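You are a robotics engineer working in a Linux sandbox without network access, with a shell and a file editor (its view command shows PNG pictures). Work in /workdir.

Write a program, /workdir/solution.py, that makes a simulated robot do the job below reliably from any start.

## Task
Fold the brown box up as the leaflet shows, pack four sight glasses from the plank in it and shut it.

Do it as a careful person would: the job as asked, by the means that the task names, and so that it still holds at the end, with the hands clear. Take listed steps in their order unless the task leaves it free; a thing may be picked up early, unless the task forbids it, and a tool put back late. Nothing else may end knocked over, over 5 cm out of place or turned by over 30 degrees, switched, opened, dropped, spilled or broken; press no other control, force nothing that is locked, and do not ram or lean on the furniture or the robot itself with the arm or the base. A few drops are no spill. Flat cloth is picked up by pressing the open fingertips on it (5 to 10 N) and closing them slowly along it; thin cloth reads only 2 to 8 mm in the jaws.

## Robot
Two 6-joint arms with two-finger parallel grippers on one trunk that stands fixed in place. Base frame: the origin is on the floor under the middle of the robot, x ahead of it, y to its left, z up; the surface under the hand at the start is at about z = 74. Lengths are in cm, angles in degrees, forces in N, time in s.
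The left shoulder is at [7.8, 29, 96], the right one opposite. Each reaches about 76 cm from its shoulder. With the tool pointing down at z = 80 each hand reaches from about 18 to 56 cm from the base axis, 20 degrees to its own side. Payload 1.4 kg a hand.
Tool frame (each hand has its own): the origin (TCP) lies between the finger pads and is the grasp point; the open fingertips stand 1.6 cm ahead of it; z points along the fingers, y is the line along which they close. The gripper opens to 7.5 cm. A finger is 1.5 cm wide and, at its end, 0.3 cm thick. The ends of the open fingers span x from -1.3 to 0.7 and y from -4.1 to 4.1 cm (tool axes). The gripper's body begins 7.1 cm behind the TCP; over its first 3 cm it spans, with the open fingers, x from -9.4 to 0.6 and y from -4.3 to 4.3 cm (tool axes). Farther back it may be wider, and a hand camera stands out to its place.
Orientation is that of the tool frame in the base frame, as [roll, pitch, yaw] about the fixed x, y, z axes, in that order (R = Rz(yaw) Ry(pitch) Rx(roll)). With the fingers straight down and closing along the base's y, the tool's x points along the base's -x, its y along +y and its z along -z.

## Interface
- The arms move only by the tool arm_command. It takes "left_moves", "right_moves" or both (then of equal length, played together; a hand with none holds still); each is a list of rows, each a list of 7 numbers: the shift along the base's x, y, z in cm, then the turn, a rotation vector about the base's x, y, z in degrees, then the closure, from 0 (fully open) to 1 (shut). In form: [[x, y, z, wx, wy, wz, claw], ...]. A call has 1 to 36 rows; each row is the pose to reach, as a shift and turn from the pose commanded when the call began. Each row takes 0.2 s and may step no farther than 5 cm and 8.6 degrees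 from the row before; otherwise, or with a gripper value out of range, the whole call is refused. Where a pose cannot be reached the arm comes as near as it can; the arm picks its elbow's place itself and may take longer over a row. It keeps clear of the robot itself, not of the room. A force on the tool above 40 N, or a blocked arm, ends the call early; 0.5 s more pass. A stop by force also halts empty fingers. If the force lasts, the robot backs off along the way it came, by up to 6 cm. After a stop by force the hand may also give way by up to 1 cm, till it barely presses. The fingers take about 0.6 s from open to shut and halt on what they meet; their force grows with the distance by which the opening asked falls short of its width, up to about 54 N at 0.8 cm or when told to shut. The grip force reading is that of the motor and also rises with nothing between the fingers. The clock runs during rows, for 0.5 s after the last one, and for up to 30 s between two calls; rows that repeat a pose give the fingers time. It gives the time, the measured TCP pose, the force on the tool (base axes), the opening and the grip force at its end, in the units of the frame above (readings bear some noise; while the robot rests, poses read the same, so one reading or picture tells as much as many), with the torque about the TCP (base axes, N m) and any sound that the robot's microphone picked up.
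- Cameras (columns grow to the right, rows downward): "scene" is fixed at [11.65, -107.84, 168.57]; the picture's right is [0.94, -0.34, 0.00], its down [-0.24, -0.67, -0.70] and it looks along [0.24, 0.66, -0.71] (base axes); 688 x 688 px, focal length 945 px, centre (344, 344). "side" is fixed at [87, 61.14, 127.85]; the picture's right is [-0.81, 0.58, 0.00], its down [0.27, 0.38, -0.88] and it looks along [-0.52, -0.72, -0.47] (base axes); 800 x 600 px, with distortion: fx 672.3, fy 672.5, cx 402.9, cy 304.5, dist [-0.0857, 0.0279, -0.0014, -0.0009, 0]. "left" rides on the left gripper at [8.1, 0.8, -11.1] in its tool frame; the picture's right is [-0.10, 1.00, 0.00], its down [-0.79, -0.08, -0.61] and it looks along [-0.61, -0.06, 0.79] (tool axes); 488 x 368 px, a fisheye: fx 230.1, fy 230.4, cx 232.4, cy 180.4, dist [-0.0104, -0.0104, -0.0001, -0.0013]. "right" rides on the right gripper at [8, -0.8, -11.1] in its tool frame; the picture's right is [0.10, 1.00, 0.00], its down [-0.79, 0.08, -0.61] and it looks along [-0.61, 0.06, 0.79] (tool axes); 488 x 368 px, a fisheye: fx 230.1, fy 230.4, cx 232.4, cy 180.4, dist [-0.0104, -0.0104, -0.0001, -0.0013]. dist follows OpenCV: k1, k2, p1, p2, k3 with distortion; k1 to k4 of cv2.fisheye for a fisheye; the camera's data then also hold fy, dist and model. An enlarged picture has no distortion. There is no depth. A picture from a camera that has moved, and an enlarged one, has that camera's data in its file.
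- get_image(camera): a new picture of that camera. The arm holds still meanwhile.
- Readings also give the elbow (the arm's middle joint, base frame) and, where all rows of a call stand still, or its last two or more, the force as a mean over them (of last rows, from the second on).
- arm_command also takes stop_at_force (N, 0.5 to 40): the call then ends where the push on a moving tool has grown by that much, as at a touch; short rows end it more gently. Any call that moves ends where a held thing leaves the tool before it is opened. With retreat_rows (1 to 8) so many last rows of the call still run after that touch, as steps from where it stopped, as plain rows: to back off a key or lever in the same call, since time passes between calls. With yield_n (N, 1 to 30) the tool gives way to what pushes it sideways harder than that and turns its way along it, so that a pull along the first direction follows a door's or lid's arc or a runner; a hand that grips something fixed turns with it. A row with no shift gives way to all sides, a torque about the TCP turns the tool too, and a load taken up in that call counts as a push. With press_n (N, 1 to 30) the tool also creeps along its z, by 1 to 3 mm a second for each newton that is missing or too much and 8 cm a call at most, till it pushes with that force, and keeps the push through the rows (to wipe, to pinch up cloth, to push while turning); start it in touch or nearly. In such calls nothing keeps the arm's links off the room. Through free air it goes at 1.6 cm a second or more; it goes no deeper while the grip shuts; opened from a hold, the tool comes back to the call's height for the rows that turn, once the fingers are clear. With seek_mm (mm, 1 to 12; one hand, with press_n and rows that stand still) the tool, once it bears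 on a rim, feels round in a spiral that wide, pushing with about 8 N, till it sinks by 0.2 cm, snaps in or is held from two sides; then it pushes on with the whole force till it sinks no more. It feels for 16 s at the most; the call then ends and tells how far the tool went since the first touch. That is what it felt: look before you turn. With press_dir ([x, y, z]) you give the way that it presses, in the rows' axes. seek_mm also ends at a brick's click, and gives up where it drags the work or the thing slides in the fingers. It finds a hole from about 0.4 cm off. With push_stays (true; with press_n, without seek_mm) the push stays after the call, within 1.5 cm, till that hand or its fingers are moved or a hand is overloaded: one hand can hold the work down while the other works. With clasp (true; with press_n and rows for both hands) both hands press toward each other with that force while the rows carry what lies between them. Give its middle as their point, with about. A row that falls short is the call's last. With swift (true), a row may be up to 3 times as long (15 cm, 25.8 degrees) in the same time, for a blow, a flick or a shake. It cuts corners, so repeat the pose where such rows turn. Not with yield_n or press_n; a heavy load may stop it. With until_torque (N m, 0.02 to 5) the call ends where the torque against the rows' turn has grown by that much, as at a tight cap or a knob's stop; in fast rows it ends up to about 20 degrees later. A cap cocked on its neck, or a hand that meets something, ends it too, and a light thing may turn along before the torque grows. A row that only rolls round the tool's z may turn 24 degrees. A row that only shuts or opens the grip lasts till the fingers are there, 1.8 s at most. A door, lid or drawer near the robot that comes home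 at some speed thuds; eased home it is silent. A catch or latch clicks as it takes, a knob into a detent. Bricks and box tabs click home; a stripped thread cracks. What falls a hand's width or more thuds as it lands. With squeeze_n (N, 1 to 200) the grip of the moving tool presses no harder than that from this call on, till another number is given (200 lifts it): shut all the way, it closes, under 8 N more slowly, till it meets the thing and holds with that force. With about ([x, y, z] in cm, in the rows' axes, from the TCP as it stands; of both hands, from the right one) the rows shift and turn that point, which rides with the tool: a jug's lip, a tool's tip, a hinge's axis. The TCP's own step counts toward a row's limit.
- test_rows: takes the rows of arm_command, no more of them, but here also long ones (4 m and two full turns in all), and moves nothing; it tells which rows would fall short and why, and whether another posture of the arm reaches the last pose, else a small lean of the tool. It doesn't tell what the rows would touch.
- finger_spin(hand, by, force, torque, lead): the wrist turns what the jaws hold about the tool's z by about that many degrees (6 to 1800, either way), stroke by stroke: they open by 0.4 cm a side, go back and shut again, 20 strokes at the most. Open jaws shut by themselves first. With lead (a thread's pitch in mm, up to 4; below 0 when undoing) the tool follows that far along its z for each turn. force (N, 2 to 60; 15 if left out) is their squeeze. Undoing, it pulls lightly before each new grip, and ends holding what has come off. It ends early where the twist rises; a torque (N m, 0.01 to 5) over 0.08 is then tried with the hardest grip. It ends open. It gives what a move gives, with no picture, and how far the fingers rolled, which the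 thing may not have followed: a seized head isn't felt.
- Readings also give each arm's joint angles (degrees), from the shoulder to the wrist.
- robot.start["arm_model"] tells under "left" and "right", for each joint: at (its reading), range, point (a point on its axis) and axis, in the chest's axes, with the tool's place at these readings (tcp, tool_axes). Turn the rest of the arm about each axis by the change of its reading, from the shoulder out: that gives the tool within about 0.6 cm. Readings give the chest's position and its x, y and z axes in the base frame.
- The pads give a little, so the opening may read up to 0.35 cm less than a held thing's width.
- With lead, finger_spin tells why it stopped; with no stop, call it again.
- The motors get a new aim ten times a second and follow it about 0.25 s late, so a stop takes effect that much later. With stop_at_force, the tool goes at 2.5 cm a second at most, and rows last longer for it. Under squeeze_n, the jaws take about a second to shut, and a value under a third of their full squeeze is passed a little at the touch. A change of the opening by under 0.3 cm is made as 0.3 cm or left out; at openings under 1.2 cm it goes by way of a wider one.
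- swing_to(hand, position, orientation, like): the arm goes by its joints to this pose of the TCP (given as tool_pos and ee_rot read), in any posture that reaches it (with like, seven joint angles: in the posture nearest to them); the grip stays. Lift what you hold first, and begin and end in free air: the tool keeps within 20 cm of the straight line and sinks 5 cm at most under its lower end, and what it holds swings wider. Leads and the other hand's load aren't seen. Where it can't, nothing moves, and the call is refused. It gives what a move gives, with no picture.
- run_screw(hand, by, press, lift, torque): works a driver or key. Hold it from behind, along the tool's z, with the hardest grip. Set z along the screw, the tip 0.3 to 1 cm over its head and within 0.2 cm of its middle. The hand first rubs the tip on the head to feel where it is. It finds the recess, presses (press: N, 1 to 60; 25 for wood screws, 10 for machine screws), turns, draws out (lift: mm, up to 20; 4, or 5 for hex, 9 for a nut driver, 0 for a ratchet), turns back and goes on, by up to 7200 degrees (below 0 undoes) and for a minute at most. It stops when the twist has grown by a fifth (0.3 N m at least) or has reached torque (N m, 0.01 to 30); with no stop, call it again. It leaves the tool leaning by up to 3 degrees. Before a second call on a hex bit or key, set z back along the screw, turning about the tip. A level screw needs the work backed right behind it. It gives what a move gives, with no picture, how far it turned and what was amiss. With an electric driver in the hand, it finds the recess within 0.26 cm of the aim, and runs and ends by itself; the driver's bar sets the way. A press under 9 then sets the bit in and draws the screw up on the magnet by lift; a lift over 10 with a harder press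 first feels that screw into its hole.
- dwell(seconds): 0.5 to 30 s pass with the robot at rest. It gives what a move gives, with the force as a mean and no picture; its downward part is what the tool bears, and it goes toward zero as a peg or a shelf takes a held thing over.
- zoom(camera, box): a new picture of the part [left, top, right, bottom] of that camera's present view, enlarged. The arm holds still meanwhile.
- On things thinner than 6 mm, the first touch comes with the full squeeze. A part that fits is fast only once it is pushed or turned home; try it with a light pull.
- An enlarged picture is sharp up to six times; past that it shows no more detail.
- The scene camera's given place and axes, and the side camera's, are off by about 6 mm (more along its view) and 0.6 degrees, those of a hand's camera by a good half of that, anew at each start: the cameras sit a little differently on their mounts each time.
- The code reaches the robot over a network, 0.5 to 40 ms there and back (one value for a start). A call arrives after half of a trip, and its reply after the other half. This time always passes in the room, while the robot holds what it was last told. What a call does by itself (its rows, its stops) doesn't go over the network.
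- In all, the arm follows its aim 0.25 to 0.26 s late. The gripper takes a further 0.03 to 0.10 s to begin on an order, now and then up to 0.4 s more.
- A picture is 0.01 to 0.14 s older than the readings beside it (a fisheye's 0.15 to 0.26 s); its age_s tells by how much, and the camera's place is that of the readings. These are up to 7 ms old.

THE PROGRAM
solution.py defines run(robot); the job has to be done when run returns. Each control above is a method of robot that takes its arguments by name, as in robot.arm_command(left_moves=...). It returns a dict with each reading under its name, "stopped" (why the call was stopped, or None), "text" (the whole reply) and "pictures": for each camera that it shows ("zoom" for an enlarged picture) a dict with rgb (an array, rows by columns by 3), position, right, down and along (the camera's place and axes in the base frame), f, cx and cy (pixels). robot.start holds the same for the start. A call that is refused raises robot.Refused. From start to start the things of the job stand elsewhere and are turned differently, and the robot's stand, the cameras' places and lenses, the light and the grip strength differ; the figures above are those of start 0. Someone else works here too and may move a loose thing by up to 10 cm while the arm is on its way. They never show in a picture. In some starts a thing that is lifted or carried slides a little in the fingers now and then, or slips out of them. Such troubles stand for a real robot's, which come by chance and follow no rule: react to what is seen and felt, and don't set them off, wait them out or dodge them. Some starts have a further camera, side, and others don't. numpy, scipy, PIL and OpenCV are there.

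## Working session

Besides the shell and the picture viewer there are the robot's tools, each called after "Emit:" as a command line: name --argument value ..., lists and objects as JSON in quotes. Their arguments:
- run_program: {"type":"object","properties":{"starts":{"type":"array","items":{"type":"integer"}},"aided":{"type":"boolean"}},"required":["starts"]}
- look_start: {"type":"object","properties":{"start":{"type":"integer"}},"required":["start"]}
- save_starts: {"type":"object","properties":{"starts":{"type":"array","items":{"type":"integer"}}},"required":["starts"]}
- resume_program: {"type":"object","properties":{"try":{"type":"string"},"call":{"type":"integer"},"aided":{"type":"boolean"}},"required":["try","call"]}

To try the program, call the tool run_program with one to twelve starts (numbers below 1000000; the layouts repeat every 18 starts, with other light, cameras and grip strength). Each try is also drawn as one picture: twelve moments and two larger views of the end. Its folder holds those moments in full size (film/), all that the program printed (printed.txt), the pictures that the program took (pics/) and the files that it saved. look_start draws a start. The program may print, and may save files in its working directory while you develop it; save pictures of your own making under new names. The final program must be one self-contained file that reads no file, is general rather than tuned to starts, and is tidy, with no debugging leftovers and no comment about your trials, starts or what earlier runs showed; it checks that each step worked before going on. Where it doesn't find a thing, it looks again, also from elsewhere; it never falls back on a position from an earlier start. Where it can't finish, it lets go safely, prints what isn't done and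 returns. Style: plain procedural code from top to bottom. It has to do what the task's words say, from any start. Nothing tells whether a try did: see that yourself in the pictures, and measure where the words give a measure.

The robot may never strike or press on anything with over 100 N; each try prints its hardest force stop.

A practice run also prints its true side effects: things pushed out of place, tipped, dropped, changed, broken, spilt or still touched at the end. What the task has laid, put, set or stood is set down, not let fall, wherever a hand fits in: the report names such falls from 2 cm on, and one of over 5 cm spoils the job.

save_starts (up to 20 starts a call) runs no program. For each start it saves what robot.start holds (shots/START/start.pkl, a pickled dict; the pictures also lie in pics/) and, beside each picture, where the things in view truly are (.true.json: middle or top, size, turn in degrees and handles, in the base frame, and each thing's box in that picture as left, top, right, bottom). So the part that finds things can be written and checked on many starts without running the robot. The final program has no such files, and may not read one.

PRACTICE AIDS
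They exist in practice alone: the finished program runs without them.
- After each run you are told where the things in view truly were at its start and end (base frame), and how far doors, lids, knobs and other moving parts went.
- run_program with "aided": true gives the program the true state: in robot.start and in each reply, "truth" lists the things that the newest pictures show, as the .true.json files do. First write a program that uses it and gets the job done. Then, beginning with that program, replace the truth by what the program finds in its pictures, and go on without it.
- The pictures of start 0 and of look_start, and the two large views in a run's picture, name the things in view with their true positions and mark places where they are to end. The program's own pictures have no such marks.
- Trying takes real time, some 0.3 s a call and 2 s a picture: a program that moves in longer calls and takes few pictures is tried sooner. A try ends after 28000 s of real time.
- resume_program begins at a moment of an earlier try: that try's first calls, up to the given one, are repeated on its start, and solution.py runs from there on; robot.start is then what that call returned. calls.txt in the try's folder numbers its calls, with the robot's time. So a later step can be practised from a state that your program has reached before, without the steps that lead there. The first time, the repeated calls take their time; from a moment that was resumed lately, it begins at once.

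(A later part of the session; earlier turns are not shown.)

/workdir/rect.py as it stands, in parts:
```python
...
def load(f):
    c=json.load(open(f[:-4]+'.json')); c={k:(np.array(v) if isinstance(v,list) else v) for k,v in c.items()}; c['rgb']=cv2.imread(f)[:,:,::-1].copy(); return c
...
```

View /workdir/view/a.png

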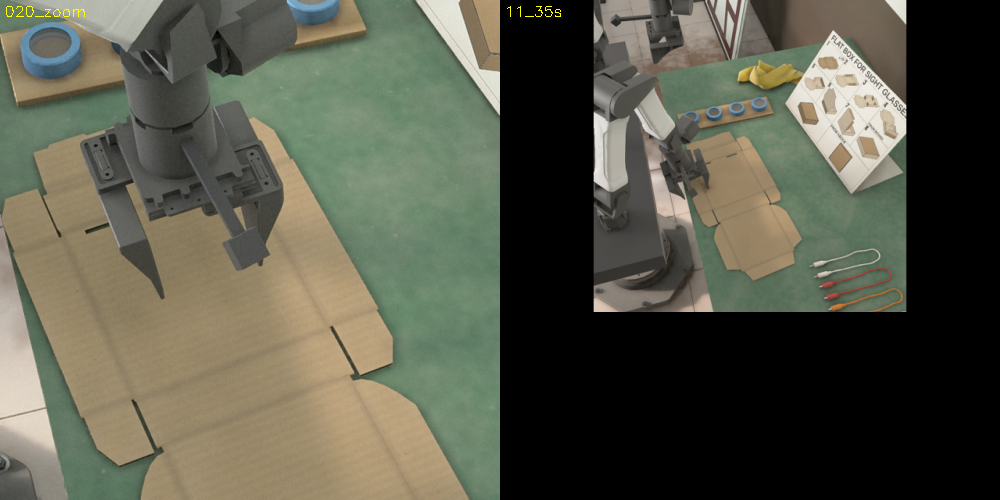

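Emit:
run_program --starts '[15]' --aided true

```text
start 15: the program ran to its end; ended at 134 s after 145 calls; force stops 0; side effects: none; picture: runs/031_start15/film.png
truly, at the start (base frame, cm): brown box middle [43.7, -16.9, 74.1], turned -174.0 degrees; sight glass middle [48.5, 8.7, 75.8], turned 80.0 degrees; brown box inside top [43.7, -17.1, 74.3], turned -174.0 degrees; sight glass middle [32.5, 8.7, 75.8], turned 0.0 degrees; sight glass middle [56.5, 8.7, 75.8], turned 120.0 degrees; sight glass middle [40.5, 8.7, 75.8], turned 40.0 degrees; plank middle [44.5, 8.7, 74.4], turned -90.0 degrees; brown box right side middle [33.4, -18.0, 74.1], turned to 0.0 degrees (shut 90.0, open 0.0); brown box right front ear middle [32.3, -7.0, 74.1], turned to -0.0 degrees (shut 90.0, open 0.0); brown box inner wall middle [42.1, -1.3, 74.1], turned to 0.0 degrees (shut 90.0, open 0.0); brown box wall top middle [42.3, -3.7, 74.1], turned to -0.0 degrees (shut 90.0, open 0.0); brown box front wall middle [42.6, -6.2, 74.1], turned to -0.0 degrees (shut 90.0, open 0.0); brown box right back ear middle [34.5, -28.7, 74.1], turned to 0.0 degrees (shut 90.0, open 0.0); brown box back wall middle [44.8, -27.7, 74.1], turned to -0.0 degrees (shut 90.0, open 0.0); brown box left front ear middle [52.8, -4.9, 74.1], turned to -0.0 degrees (shut 90.0, open 0.0); duster middle [64.8, 21.9, 76.0], its own corners [[53.0, 22.4, 74.1], [65.1, 27.8, 74.1], [76.0, 13.9, 76.5], [72.8, 23.3, 75.8]], 21% lying open
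truly, at the end (base frame, cm): brown box middle [41.4, -17.0, 74.1], turned -174.0 degrees; sight glass middle [48.5, 8.7, 75.8], turned 80.0 degrees; brown box inside top [41.5, -17.1, 74.3], turned -174.0 degrees; sight glass middle [32.5, 8.7, 75.8], turned 0.0 degrees; sight glass middle [56.5, 8.7, 75.8], turned 120.0 degrees; sight glass middle [40.5, 8.7, 75.8], turned 40.0 degrees; brown box left side middle [51.7, -15.8, 74.2], turned to 0.2 degrees (shut 90.0, open 0.0); brown box back wall middle [42.6, -27.7, 74.2], turned to 0.0 degrees (shut 90.0, open 0.0); brown box front wall middle [40.2, -6.2, 74.2], turned to 0.1 degrees (shut 90.0, open 0.0); brown box right side middle [31.2, -18.1, 74.2], turned to 0.2 degrees (shut 90.0, open 0.0); brown box wall top middle [40.0, -3.7, 74.2], turned to -0.0 degrees (shut 90.0, open 0.0); brown box left back ear middle [52.8, -26.5, 74.2], turned to 0.3 degrees (shut 90.0, open 0.0); brown box left front ear middle [50.5, -4.9, 74.2], turned to 0.0 degrees (shut 90.0, open 0.0); brown box right back ear middle [32.4, -28.8, 74.2], turned to 0.2 degrees (shut 90.0, open 0.0); brown box right front ear middle [30.0, -7.1, 74.2], turned to 0.1 degrees (shut 90.0, open 0.0); brown box inner wall middle [39.7, -1.3, 74.2], turned to -0.0 degrees (shut 90.0, open 0.0)
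truly, parts that move: brown box right side turns from 90 (shut) to 0 (open) degrees: 0 at the start, 0 to 0.2 on the way, 0.2 at the end; brown box right front ear turns from 90 (shut) to 0 (open) degrees: -0 at the start, -0 to 0.1 on the way, 0.1 at the end; brown box inner wall turns from 90 (shut) to 0 (open) degrees: 0 at the start, 0 to 0 on the way, -0 at the end; brown box wall top turns from 90 (shut) to 0 (open) degrees: -0 at the start, -0 to -0 on the way, -0 at the end; brown box front wall turns from 90 (shut) to 0 (open) degrees: -0 at the start, -0 to 0.2 on the way, 0.1 at the end; brown box right back ear turns from 90 (shut) to 0 (open) degrees: 0 at the start, 0 to 0.2 on the way, 0.2 at the end; brown box back wall turns from 90 (shut) to 0 (open) degrees: -0 at the start, -0 to 0.1 on the way, 0 at the end; brown box left front ear turns from 90 (shut) to 0 (open) degrees: -0 at the start, -0 to -0 on the way, 0 at the end
== drag box 40.6 -17.3 7
-10.7 -0.2 0.0 lo -4:3.9 -1:3.5 1:-3.6 -2:4.1 1:-4.4 -2:4.5 0/-4 2/-1 2/-2 2/-1 3/0 2/2 7/-2 w0 5.16: 12/2.72/0
== 12 box 40.3 -17.1 7
== rel box 40.4 -17.2 7
-10.7 -0.1 0.0 lo -4:3.9 -1:3.2 1:0.6 4/-0 3/1 4/-1 0/-2 3/2 2/1 9/-1 w0 5.26: 12/4.94/0 21/2.38/0
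== 21 box 40.0 -17.1 7
== rel box 40.2 -17.2 7
10.0 -0.0 -0.6 lo -4:3.9 -1:-3.9 -4:3.1 -2:-3.6 -5:4.4 -2:-3.9 0/4 0/3 1/3 2/2 2/-2 7/0 8/-0 w0 5.18: 12/4.33/0 21/2.6/0
== 21 box 40.9 -17.0 7
== rel box 40.8 -17.1 7
9.8 0.1 -0.6 lo -4:3.9 -1:-3.8 -4:4.4 -1:-3.8 -4:3.6 -2:-3.9 0/4 1/3 4/1 5/-1 5/1 10/-3 w0 5.62: 12/5.03/0 21/2.34/0
== 21 box 41.5 -16.9 6
== rel box 41.4 -17.0 6
```

```bash
cd /workdir && ls && cat lib.py
```

```text
dry.py
e1.py
e2.py
fitcoll.py
fitk.py
kin.py
lg.py
lib.py
lib_old.py
log.pkl
log2.pkl
mk.sh
mont.py
pics
rect.py
runs
shots
solution.py
start0
t.py
view
import numpy as np, cv2, pickle, time, re
from scipy.spatial.transform import Rotation as Rot
np.set_printoptions(precision=2,suppress=True,linewidth=170)
TABLE=74.0
UP=np.array([0,0,1.]); EX=np.array([1.,0,0]); EY=np.array([0,1.,0]); Z3=np.zeros(3); Z6=np.zeros(6)
HANDS=('left','right')
class S: pass
def unit(v):
    v=np.asarray(v,float); return v/np.linalg.norm(v)
def rot(axis,deg):
    x,y,z=unit(axis); K=np.array([[0,-z,y],[z,0,-x],[-y,x,0]]); a=np.radians(deg)
    return np.eye(3)+np.sin(a)*K+(1-np.cos(a))*K@K
def rotvec(R): return np.degrees(Rot.from_matrix(R).as_rotvec())
def from_rpy(a): return Rot.from_euler('xyz',a,degrees=True).as_matrix()
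def sind(a): return np.sin(np.radians(a))
def cosd(a): return np.cos(np.radians(a))
FLIP=np.diag([-1.,1,-1])
def ik(h,tip,R):
    s=1 if h=='left' else -1
    W=np.asarray(tip)-18.23*R[:,2]-4.4*R[:,0]
    d=W[:2]-[6,30*s]; a=np.degrees(np.arctan2(d[1],d[0]))
    M=rot(UP,-a)@R@FLIP
    pit,rol,yw=np.degrees([np.arctan2(M[0,2],M[2,2]),-np.arcsin(np.clip(M[1,2],-1,1)),np.arctan2(M[1,0],M[1,1])])
    r=np.hypot(*d)-2+7.4*sind(pit); z=W[2]-96+7.4*cosd(pit)
    L1,L2=26.4,np.hypot(24.5,6); c=(r*r+z*z-L1*L1-L2*L2)/(2*L1*L2)
    if abs(c)>1: return None
    b=np.arccos(c)
    q2=np.degrees(np.arctan2(r,z)-np.arctan2(L2*np.sin(b),L1+L2*np.cos(b)))
    q3=np.degrees(b+np.arctan2(6,24.5))
    return np.array([a,q2,q3,pit-q2-q3+180,rol,yw])
def fk(h,q):
    s=1 if h=='left' else -1
    Z=rot(UP,q[0]); b=np.array([6,30*s,96.]); sh=b+2*Z[:,0]
    A=Z@rot(EY,q[1]); el=sh+26.4*A[:,2]; B=Z@rot(EY,q[1]+q[2]-90); j4=el+B@[24.5,0,6]
    C=Z@rot(EY,q[1]+q[2]+q[3]-180); W=j4-7.4*C[:,2]; M=C@rot(EX,q[4])@rot(UP,q[5]); R=M@FLIP
    return W+18.23*R[:,2]+4.4*R[:,0],R,np.array([b,sh,el,j4,W,W]),np.array([UP,Z[:,1],Z[:,1],Z[:,1],C[:,0],M[:,2]]),(C,B,A)
STIFF=np.array([260,470,330,16,18,13.])
def deflect(h,x):
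    """command that leaves the point `at` of the tool at p while force F acts on it"""
    R=x['R']; tip=x['p']-R@x['at']; q=ik(h,tip,R)
    if q is None: return tip,R
    _,_,pts,ax,_=fk(h,q)
    tau=np.sum(ax*np.cross((x['p']-pts)/100,x['F']),1)
    return fk(h,q-np.degrees(tau/STIFF)+x['bias'])[:2]
LO=np.array([-140,-88,2,-88,-88,-118.]); HI=np.array([140,118,175,88,88,118.])
def margin(h,tip,R):
    q=ik(h,tip,R)
    if q is None: return -99
    pts=np.asarray(tip)+(np.array([[8.1,0,-12.7],[-4.4,0,-14],[-4.4,0,-20],[-9.4,0,-9.5]])@R.T)
    d=np.linalg.norm(np.maximum(np.abs(pts-[4.1,0,82.3])-[12.2,43,2.6],0),axis=1)-[2.5,4,5,2.5]
    return min(np.minimum(q-LO,HI-q).min(),(q[2]-13.8-10)/3,d.min())
CAPS=[(0,[-.2,0,1.2],[-1.2,0,-5],.5),(0,[-.5,0,-6],[-9.5,0,-6],1.2),(0,[1,3.9,-8.7],[-9.5,4.2,-7.3],.6),(0,[1,-3.9,-8.7],[-9.5,-4.2,-7.3],.6),
(0,[-4.4,0,-10],[-4.4,0,-16.6],2.9),(0,[-2,0,-11.2],[9,0,-12],1.),(1,[0,0,0],[.5,0,-7.9],3.3),(1,[2.6,0,-5],[7.2,0,-7.1],3.3),(2,[-24.5,0,.5],[.5,0,0],4.1),(3,[0,0,0],[0,0,-26],4.5)]
CP=np.array([np.linspace(c[1],c[2],9) for c in CAPS]); CF=[c[0] for c in CAPS]; CR=np.repeat([c[3] for c in CAPS],9)
def balls(h,tip,R):
    q=ik(h,tip,R)
    if q is None: return None
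    _,_,pts,_,(C,B,A)=fk(h,q)
    fr=[(tip-1.6*R[:,2],R),(pts[3],C),(pts[3],B),(pts[2],A)]
    return np.vstack([fr[f][0]+c@fr[f][1].T for f,c in zip(CF,CP)])
def gap(l,r):
    a,b=balls('left',*l[:2]),balls('right',*r[:2])
    if a is None or b is None: return 99
    return (np.linalg.norm(a[:,None]-b[None],axis=2)-CR[:,None]-CR[None]).min()
def tool(cam_az,lean_az=0,lean=0):
    """fingers down, camera side toward azimuth cam_az, then the tips swung toward lean_az by lean"""
    R=rot(UP,cam_az)@np.diag([1.,-1,-1])
    return rot(rot(UP,lean_az)@[0,-1,0],lean)@R
def init(robot):
    S.robot=robot; S.r=robot.start; S.aim={}; S.sent={}
    for h in HANDS:
        S.sent[h]=meas(h); o=S.r[h+'_opening']
        S.aim[h]=dict(p=meas(h)[0],R=meas(h)[1],w=7.5 if o>7.2 else o,F=Z3,at=Z3,bias=Z6)
    S.log=[]; S.T={}; upd(robot.start); S.pics=dict(robot.start.get('pictures') or {})
    if 'scene' not in S.pics:
        r=robot.get_image(camera='scene'); upd(r); S.pics.update(r['pictures'])
def upd(r):
    for t in r.get('truth') or []: S.T[t['name'].replace('brown box ','')]=t
def meas(h):
    R=from_rpy(S.r[h+'_ee_rot']); return np.array(S.r[h+'_tool_pos'])+1.6*R[:,2],R
def W(p=None,R=None,w=None,F=None,at=None,n=None,bias=None):
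    return {k:(np.asarray(v,float) if k!='n' else v) for k,v in dict(p=p,R=R,w=w,F=F,at=at,n=n,bias=bias).items() if v is not None}
def blend(a,b,t):
    o={k:a[k]+(b[k]-a[k])*t for k in ('p','w','F','at','bias')}
    o['R']=Rot.from_rotvec(rotvec(b['R']@a['R'].T)*t,degrees=True).as_matrix()@a['R']
    return o
def rows_for(h,ways,step,turn):
    a=S.aim[h]; out=[]
    for w in ways:
        b={**a,**w}
        ca,cb=[deflect(h,x) for x in (a,b)]
        n=max(w.get('n',1),int(np.ceil(max(np.linalg.norm(cb[0]-ca[0])/step,np.linalg.norm(rotvec(cb[1]@ca[1].T))/turn)-1e-6)))
        out+=[blend(a,b,k/n) for k in range(1,n+1)]; a=out[-1]
    return out
def move(left=None,right=None,step=3.5,turn=7.5,**kw):
    seq={h:rows_for(h,w,step,turn) for h,w in (('left',left),('right',right)) if w}
    n=max(len(v) for v in seq.values())
    for h in seq: seq[h]+=[seq[h][-1]]*(n-len(seq[h]))
    cmd={h:[deflect(h,x) for x in seq[h]] for h in seq}
    for h in seq:
        m=[margin(h,p,R) for p,R in cmd[h]]
        if min(m)<0: print('UNREACH',h,np.argmin(m),len(m),round(min(m),1))
    m=[gap(*[cmd[h][i] if h in seq else S.sent[h] for h in HANDS]) for i in range(n)]
    if min(m)<0.7: print('UNREACH gap',np.argmin(m),n,round(min(m),1))
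    i=0
    while i<n:
        a={}; j=min(n,i+36)
        for h in seq:
            p0,R0=S.sent[h]
            a[h+'_moves']=[[*map(float,(p-1.6*R[:,2])-(p0-1.6*R0[:,2])),*map(float,rotvec(R@R0.T)),float(np.clip(1-x['w']/7.5,0,1))] for (p,R),x in zip(cmd[h][i:j],seq[h][i:j])]
        S.r=S.robot.arm_command(**a,**kw)
        for h in seq: S.sent[h]=cmd[h][j-1]; S.aim[h]=seq[h][j-1]
        S.log.append((dict(S.sent),{k:v for k,v in S.r.items() if k not in ('text','pictures')},kw)); pickle.dump(S.log,open('log2.pkl','wb'))
        extra=[k for k in S.r if not k.startswith(('left_','right_','chest','stopped')) and k not in ('text','time','pictures','truth') and 'allow a turn' not in k and 'so far' not in k]
        if extra: print('   note',{k:str(S.r[k])[:80] for k in extra})
        if any('reach' in k for k in extra): raise RuntimeError('reach')
        if S.r['stopped']:
            print('STOP',S.r['stopped'][11:60])
            for h in (HANDS if 'limit' in S.r['stopped'] else seq): S.sent[h]=meas(h)
            if 'left the tool' in S.r['stopped']:
                i+=max(0,int(re.search(r'row (\d+)',S.r['stopped']).group(1))-2); continue
            for h in (HANDS if 'limit' in S.r['stopped'] else seq): S.aim[h]={**S.aim[h],'p':here(h),'R':meas(h)[1],'F':Z3,'bias':Z6}
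            break
        i=j
    return S.r
def mv(h,ways,**kw): return move(**{h:ways},**kw)
def box_truth():
    t=S.T['brown box']; S.c=np.array([*t['centre'][:2],TABLE]); S.psi=(t['yaw']%360)-180
    if False:
        d=np.array(S.T['wall top']['pivot'])-S.c; a=np.degrees(np.arctan2(d[1],d[0]))-90
        if abs(a-S.psi)<1: S.psi=(a+S.psi)/2
    S.B=rot(UP,S.psi)
def P(u,v,z): return S.c+S.B@[u,v,z]
def V(u,v,z): return S.B@[u,v,z]
def Tl(cam_az,lean_az=0,lean=0): return S.B@tool(cam_az,lean_az,lean)
def fs(v,n=1): return ' '.join(f'{x:.{n}f}' for x in v)
def show(tag,h):
    p,R=meas(h); a=S.aim[h]
    print(f'{tag} {h[0]}',fs(loc(h),2),'|e',fs(S.B.T@(here(h)-a['p'])),'|r',fs(S.B.T@rotvec(R@a['R'].T),0),'|F',fs(F(h),0),'|',S.r[h+'_opening'],S.r[h+'_finger_force'])
def proj(p,X):
    d=np.asarray(X)-p['position']; z=d@p['along']
    return np.array([p['cx']+p['f']*(d@p['right'])/z,p['cy']+p['f']*(d@p['down'])/z])
def snap(tag,X=None,half=20,cam='scene'):
    if X is None: X=P(0,0,3)
    p=S.pics[cam]; c=proj(p,X); s=half*p['f']/np.linalg.norm(np.asarray(X)-p['position'])
    H,Wd=p['rgb'].shape[:2]
    r=S.robot.zoom(camera=cam,box=[int(v) for v in [max(0,c[0]-s),max(0,c[1]-s),min(Wd,c[0]+s),min(H,c[1]+s)]])
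    upd(r); report(tag,r); return r
def pic(tag,cam):
    r=S.robot.get_image(camera=cam); upd(r); report(tag,r); return r
SHORT={'right':'N','left':'F','front':'f','back':'b','side':'S','ear':'E','wall':'W','lid':'L','wing':'w','flap':'t','top':'T','inner':'I'}
def report(tag,r):
    o=[]
    for t in r.get('truth') or []:
        n=t['name'].replace('brown box ','')
        if 'now' in t and abs(t['now'])>0.5: o.append(f"{''.join(SHORT.get(x,x) for x in n.split())} {t['now']:.0f}")
        if n=='brown box': o.append(f"box {t['centre'][0]} {t['centre'][1]} {t['yaw']%360-180:.0f}"+(f" tilt {t['tilt']}" if t['tilt'] else ''))
    print('==',tag,'; '.join(o))
def loc(h): return S.B.T@(here(h)-S.c)
def F(h): return S.B.T@S.r[h+'_contact_force']
def here(h):
    p,R=meas(h); return p+R@S.aim[h]['at']
def force(h): return np.array(S.r[h+'_contact_force'])
def trim(h,tol=.15,n=3):
    for i in range(n):
        a=S.aim[h]
        if np.linalg.norm(here(h)-a['p'])<tol: break
        qa,qm=ik(h,a['p']-a['R']@a['at'],a['R']),ik(h,*meas(h))
        if qa is None or qm is None: break
        mv(h,[W(bias=a['bias']+np.clip(qa-qm,-3,3))])
def touch(h,level=4.,dz=.2,n=14):
    f0=force(h)[2]
    for i in range(n):
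        mv(h,[W(S.aim[h]['p']-dz*UP)])
        if force(h)[2]-f0>level and here(h)[2]-S.aim[h]['p'][2]>.05: return True
    print('no touch'); return False
def push(h,want,n=4,tol=2.5):
    """bring the force on the tool to `want` where it stands"""
    mv(h,[W(here(h),F=want,n=3)])
    for i in range(n):
        d=want-force(h)
        if np.linalg.norm(d)<tol: break
        mv(h,[W(here(h),F=S.aim[h]['F']+.6*d,n=2)])
def land(h,p,R,w,at=Z3,high=4):
    mv(h,[W(p+high*UP,R,w,Z3,at,bias=Z6),W(p+1.0*UP)]); trim(h); return touch(h)
def floc(h,side):
    p,R=meas(h); return S.B.T@(p+R[:,1]*side*S.r[h+'_opening']/2-S.c)
def crease(th): return np.interp(th,[0,15,180],[0,15,81])*.2
```

```bash
cd /workdir && cat e1.py && cat dry.py && cat mk.sh && cat lg.py && cat rect.py && cat mont.py
```

```text
def drag(h,to):
    land(h,P(0,-5,.3),Tl(270),7.5); push(h,8*UP); p=S.aim[h]['p']; f=S.aim[h]['F']; d=np.r_[to-S.c[:2],0]
    mv(h,[W(F=f-5*unit(d)),W(p+d)],step=.7); mv(h,[W(F=Z3),W(S.aim[h]['p']+7*UP)]); snap('drag'); box_truth()
    if 'Fake' in str(S.robot): S.c=np.r_[to,74]
def load_offset(h):
    R=meas(h)[1]; M=np.array(S.r[h+'_moment'])*100+np.cross(-1.6*R[:,2],force(h))
    return np.cross(UP,M)/max(5,force(h)[2])
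def compass(h,cam,out,uv,N,sq,tilts):
    o=V(cosd(out),sind(out),0); t0=0
    side=-np.sign(Tl(cam)[:,1]@o)
    t0=-4; land(h,P(*uv,.3),Tl(cam,out,t0),7.5); push(h,N*UP); txt=f'{fs(loc(h))} lo'
    for i in range(6):
        lo=load_offset(h)@o; txt+=f' {t0:.0f}:{lo:.1f}'
        if abs(lo-1)<.8: break
        t0+=np.clip(lo-1,-3,3); mv(h,[W(R=Tl(cam,out,t0),n=2)])
    w=7.5
    while w>5.2:
        w-=.35; mv(h,[W(w=w)],squeeze_n=200)
        txt+=f" {S.r[h+'_finger_force']:.0f}/{load_offset(h)@o:.0f}"
        if S.r[h+'_finger_force']>9: break
    w0=S.r[h+'_opening']; at=np.array([0,side*w0/2,0]); a=S.aim[h]
    S.aim[h]={**a,'p':a['p']+a['R']@at,'at':at}; txt+=f' w0 {w0}:'
    for t in tilts:
        S.aim[h]['w']=0.
        mv(h,[W(R=Tl(cam,out,t+t0))],turn=3,squeeze_n=sq)
        txt+=f" {t}/{S.r[h+'_opening']}/{S.r[h+'_finger_force']:.0f}"
        if S.r[h+'_opening']<3: break
    print(txt); snap(t,P(*uv,1),7)
    w=S.r[h+'_opening']; S.aim[h]['w']=w; a=S.aim[h]
    mv(h,[W(w=w+.8,F=Z3,n=2),W(a['p']+1.5*UP,w=7.5,n=2),W(a['p']+6*UP,Tl(cam,out,15))],squeeze_n=200); snap('rel',P(*uv,1),7); box_truth()
def run(robot):
    init(robot); box_truth()
    move(right=[W(P(0,-5,12),Tl(270))],left=[W([25,20,95],tool(180))])
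    drag('right',np.array([40.5,-17]))
    for out,u in ((180,-10.2),(0,10.2)):
        for i in range(2):
            compass('right',270,out,(u,0),25,9,[12,21,32])
        mv('right',[W(P(0,0,10),Tl(270),at=Z3)])
import sys,pickle,json,glob,runpy,numpy as np,io,contextlib
from scipy.spatial.transform import Rotation as Rot
class Fake:
    class Refused(Exception): pass
    def __init__(s,n):
        s.start=pickle.load(open(f'/workdir/shots/{n}/start.pkl','rb'))
        s.truth=[t for f in glob.glob(f'/workdir/shots/{n}/pics/*.true.json') for t in json.load(open(f))['things']]
        s.start['truth']=s.truth; s.r={k:v for k,v in s.start.items() if k not in('pictures','truth','arm_model')}
        s.cmd={h:(np.array(s.r[h+'_tool_pos']),Rot.from_euler('xyz',s.r[h+'_ee_rot'],degrees=True)) for h in('left','right')}
    def arm_command(s,left_moves=None,right_moves=None,**kw):
        for h,m in(('left',left_moves),('right',right_moves)):
            if m:
                p,R=s.cmd[h]; p=p+m[-1][:3]; R=Rot.from_rotvec(m[-1][3:6],degrees=True)*R; s.cmd[h]=(p,R)
                M=R.as_matrix(); q=p.copy(); q[2]=max(q[2],74-1.6*M[2,2]+abs(M[2,1])*3.75*(1-m[-1][6])); s.r[h+'_contact_force']=[0,0,min(25,30*(q[2]-p[2]))]; s.r[h+'_opening']=7.5*(1-m[-1][6])
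                s.r[h+'_tool_pos']=list(q); s.r[h+'_ee_rot']=list(R.as_euler('xyz',degrees=True))
        return dict(s.r,pictures={})
    def zoom(s,**k): return dict(pictures={})
    def get_image(s,**k): return dict(pictures={})
    def dwell(s,**k): return dict(s.r,pictures={})
for n in sys.argv[1:]:
    o=io.StringIO()
    with contextlib.redirect_stdout(o): runpy.run_path('/workdir/solution.py')['run'](Fake(int(n)))
    L=o.getvalue().splitlines()
    print(n,[(l,L[i+1][:14] if i+1<len(L) else '') for i,l in enumerate(L) if 'UNREACH' in l][:6])
#!/bin/bash
cd /workdir; cat lib.py "$@" > solution.py
import sys,glob
exec(open('lib.py').read())
d=glob.glob(f'runs/{sys.argv[1]}_*')[0]; L=pickle.load(open(d+'/log2.pkl','rb')); h={'l':'left','r':'right'}[sys.argv[2]]
for i in range(int(sys.argv[3]),min(len(L),int(sys.argv[4]))):
    c,r,kw=L[i]; R=from_rpy(r[h+'_ee_rot']); p=np.array(r[h+'_tool_pos'])+1.6*R[:,2]
    qc,qm=ik(h,*c[h]),ik(h,p,R)
    print(i,'p',fs(p-[0,0,74],2),'| cmd-p',fs(c[h][0]-p,2),'| dq',fs(qm-qc) if qc is not None and qm is not None else '','| F',fs(r[h+'_contact_force'],0),'| w',r[h+'_opening'],r[h+'_finger_force'],'STOP' if r['stopped'] else '')
import cv2,json,numpy as np
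def load(f):
    c=json.load(open(f[:-4]+'.json')); c={k:(np.array(v) if isinstance(v,list) else v) for k,v in c.items()}; c['rgb']=cv2.imread(f)[:,:,::-1].copy(); return c
def project(c,X):
    d=np.asarray(X,float)-c['position']; x,y,z=d@c['right'],d@c['down'],d@c['along']
    if c.get('model')=='fisheye':
        r=np.hypot(x,y)+1e-9; t=np.arctan2(r,z); k=c['dist']; s=t*(1+k[0]*t**2+k[1]*t**4+k[2]*t**6+k[3]*t**8)/r
        a,b=x*s,y*s
    else:
        a,b=x/z,y/z
        if 'dist' in c:
            k1,k2,p1,p2,k3=c['dist']; r2=a*a+b*b; g=1+k1*r2+k2*r2**2+k3*r2**3
            a,b=a*g+2*p1*a*b+p2*(r2+2*a*a),b*g+p1*(r2+2*b*b)+2*p2*a*b
    return np.stack([c['cx']+c['f']*a,c['cy']+c.get('fy',c['f'])*b],-1)
def rectify(c,ctr,psi,ur,vr,z,s):
    u,v=np.meshgrid(np.arange(ur[0],ur[1],1/s),np.arange(vr[1],vr[0],-1/s))
    cs,sn=np.cos(np.radians(psi)),np.sin(np.radians(psi))
    X=np.stack([ctr[0]+cs*u-sn*v,ctr[1]+sn*u+cs*v,u*0+z],-1)
    p=project(c,X).astype(np.float32)
    return cv2.remap(c['rgb'],p[...,0]-.5,p[...,1]-.5,cv2.INTER_CUBIC)
import sys,cv2,numpy as np
# usage: mont.py cols width files...
cols=int(sys.argv[1]); w=int(sys.argv[2]); fs=sys.argv[3:]
ims=[]
for f in fs:
    im=cv2.imread(f); s=w/im.shape[1]
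    im=cv2.resize(im,None,fx=s,fy=s,interpolation=cv2.INTER_AREA if s<1 else cv2.INTER_CUBIC)[:, :w]
    im=(255*(im/255.)**0.75).astype(np.uint8)
    cv2.putText(im,f.split('/')[-1][:-4],(4,16),0,0.5,(0,255,255),1); ims.append(im)
rows=[]
for i in range(0,len(ims),cols):
    r=ims[i:i+cols]; h=max(x.shape[0] for x in r)
    row=np.zeros((h,w*cols,3),np.uint8)
    for j,x in enumerate(r): row[:x.shape[0],j*w:j*w+x.shape[1]]=x
    rows.append(row)
cv2.imwrite('/workdir/view/a.png',np.vstack(rows))
```

```bash
cd /workdir && ls start0/pics view shots/15/pics && python3 mont.py 2 650 start0/pics/000_scene.png start0/pics/000_side.png start0/pics/000_left.png start0/pics/000_right.png; cat shots/15/pics/000_scene.true.json | python3 -c "
import json,sys
d=json.load(sys.stdin)
for k,v in d.items():
    if k!='things': print(k,v)
for t in d['things']: print(t)
"
```

```text
shots/15/pics:
000_left.json
000_left.png
000_left.true.json
000_right.json
000_right.png
000_right.true.json
000_scene.json
000_scene.png
000_scene.true.json
000_side.json
000_side.png
000_side.true.json

start0/pics:
000_left.json
000_left.png
000_right.json
000_right.png
000_scene.json
000_scene.png
000_side.json
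000_side.png

view:
a.png
all0.png
all1.png
time_s 0.0
{'name': 'brown box', 'centre': [43.7, -16.9, 74.1], 'size': [16.3, 17.3, 0.3], 'yaw': -174.0, 'tilt': 0, 'foot_top_z': [74.0, 74.3], 'box': [254, 320, 408, 449]}
{'name': 'sight glass', 'centre': [48.5, 8.7, 75.8], 'size': [5.2, 5.2, 2.0], 'yaw': 80.0, 'tilt': 0, 'foot_top_z': [74.8, 76.8], 'box': [298, 225, 332, 257]}
{'name': 'brown box inside', 'top': [43.7, -17.1, 74.3], 'size': [13.6, 13.6], 'yaw': -174.0}
{'name': 'sight glass', 'centre': [32.5, 8.7, 75.8], 'size': [5.2, 5.2, 2.0], 'yaw': 0.0, 'tilt': 0, 'foot_top_z': [74.8, 76.8], 'box': [197, 247, 214, 278]}
{'name': 'sight glass', 'centre': [56.5, 8.7, 75.8], 'size': [5.2, 5.2, 2.0], 'yaw': 120.0, 'tilt': 0, 'foot_top_z': [74.8, 76.8], 'box': [348, 215, 381, 247]}
{'name': 'sight glass', 'centre': [40.5, 8.7, 75.8], 'size': [5.2, 5.2, 2.0], 'yaw': 40.0, 'tilt': 0, 'foot_top_z': [74.8, 76.8], 'box': [250, 244, 283, 267]}
{'name': 'plank', 'centre': [44.5, 8.7, 74.4], 'size': [8.5, 32.0, 0.8], 'yaw': -90.0, 'tilt': 0, 'foot_top_z': [74.0, 74.8], 'box': [185, 213, 396, 294]}
{'name': 'brown box right side', 'centre': [33.4, -18.0, 74.1], 'moves': 'turns', 'axis': [-0.1, 0.99, 0.0], 'pivot': [35.5, -17.8, 74.1], 'now': 0.0, 'shut_open': [90.0, 0.0], 'box': [227, 355, 295, 458]}
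{'name': 'brown box right front ear', 'centre': [32.3, -7.0, 74.1], 'handles': [[32.5, -4.9, 74.1]], 'moves': 'turns', 'axis': [0.99, 0.1, 0.0], 'pivot': [32.5, -9.7, 74.1], 'now': -0.0, 'shut_open': [90.0, 0.0], 'box': [221, 327, 253, 363]}
{'name': 'brown box inner wall', 'centre': [42.1, -1.3, 74.1], 'handles': [[41.9, 0.0, 74.1]], 'moves': 'turns', 'axis': [0.99, 0.1, 0.0], 'pivot': [42.3, -3.4, 74.1], 'now': 0.0, 'shut_open': [90.0, 0.0], 'box': [239, 279, 344, 328]}
{'name': 'brown box wall top', 'centre': [42.3, -3.7, 74.1], 'moves': 'turns', 'axis': [0.99, 0.1, 0.0], 'pivot': [42.3, -4.0, 74.1], 'now': -0.0, 'shut_open': [90.0, 0.0], 'box': [246, 297, 346, 330]}
{'name': 'brown box front wall', 'centre': [42.6, -6.2, 74.1], 'moves': 'turns', 'axis': [0.99, 0.1, 0.0], 'pivot': [42.8, -8.3, 74.1], 'now': -0.0, 'shut_open': [90.0, 0.0], 'box': [244, 299, 359, 353]}
{'name': 'brown box right back ear', 'centre': [34.5, -28.7, 74.1], 'handles': [[35.1, -30.4, 74.1]], 'moves': 'turns', 'axis': [-0.99, -0.1, 0.0], 'pivot': [34.2, -26.3, 74.1], 'now': 0.0, 'shut_open': [90.0, 0.0], 'box': [267, 447, 306, 486]}
{'name': 'brown box back wall', 'centre': [44.8, -27.7, 74.1], 'moves': 'turns', 'axis': [-0.99, -0.1, 0.0], 'pivot': [44.5, -25.6, 74.1], 'now': -0.0, 'shut_open': [90.0, 0.0], 'box': [296, 410, 421, 475]}
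{'name': 'brown box left front ear', 'centre': [52.8, -4.9, 74.1], 'handles': [[51.7, -2.9, 74.1]], 'moves': 'turns', 'axis': [0.99, 0.1, 0.0], 'pivot': [53.1, -7.6, 74.1], 'now': -0.0, 'shut_open': [90.0, 0.0], 'box': [348, 290, 385, 321]}
{'name': 'duster', 'centre': [64.8, 21.9, 76.0], 'corners': [[54.6, 27.2, 75.7], [53.0, 22.4, 74.1], [76.0, 13.9, 76.5], [74.2, 26.7, 74.2]], 'top_z': 80.7, 'own_corners': [[53.0, 22.4, 74.1], [65.1, 27.8, 74.1], [76.0, 13.9, 76.5], [72.8, 23.3, 75.8]], 'lies_open': 0.21, 'box': [317, 132, 464, 197]}
```

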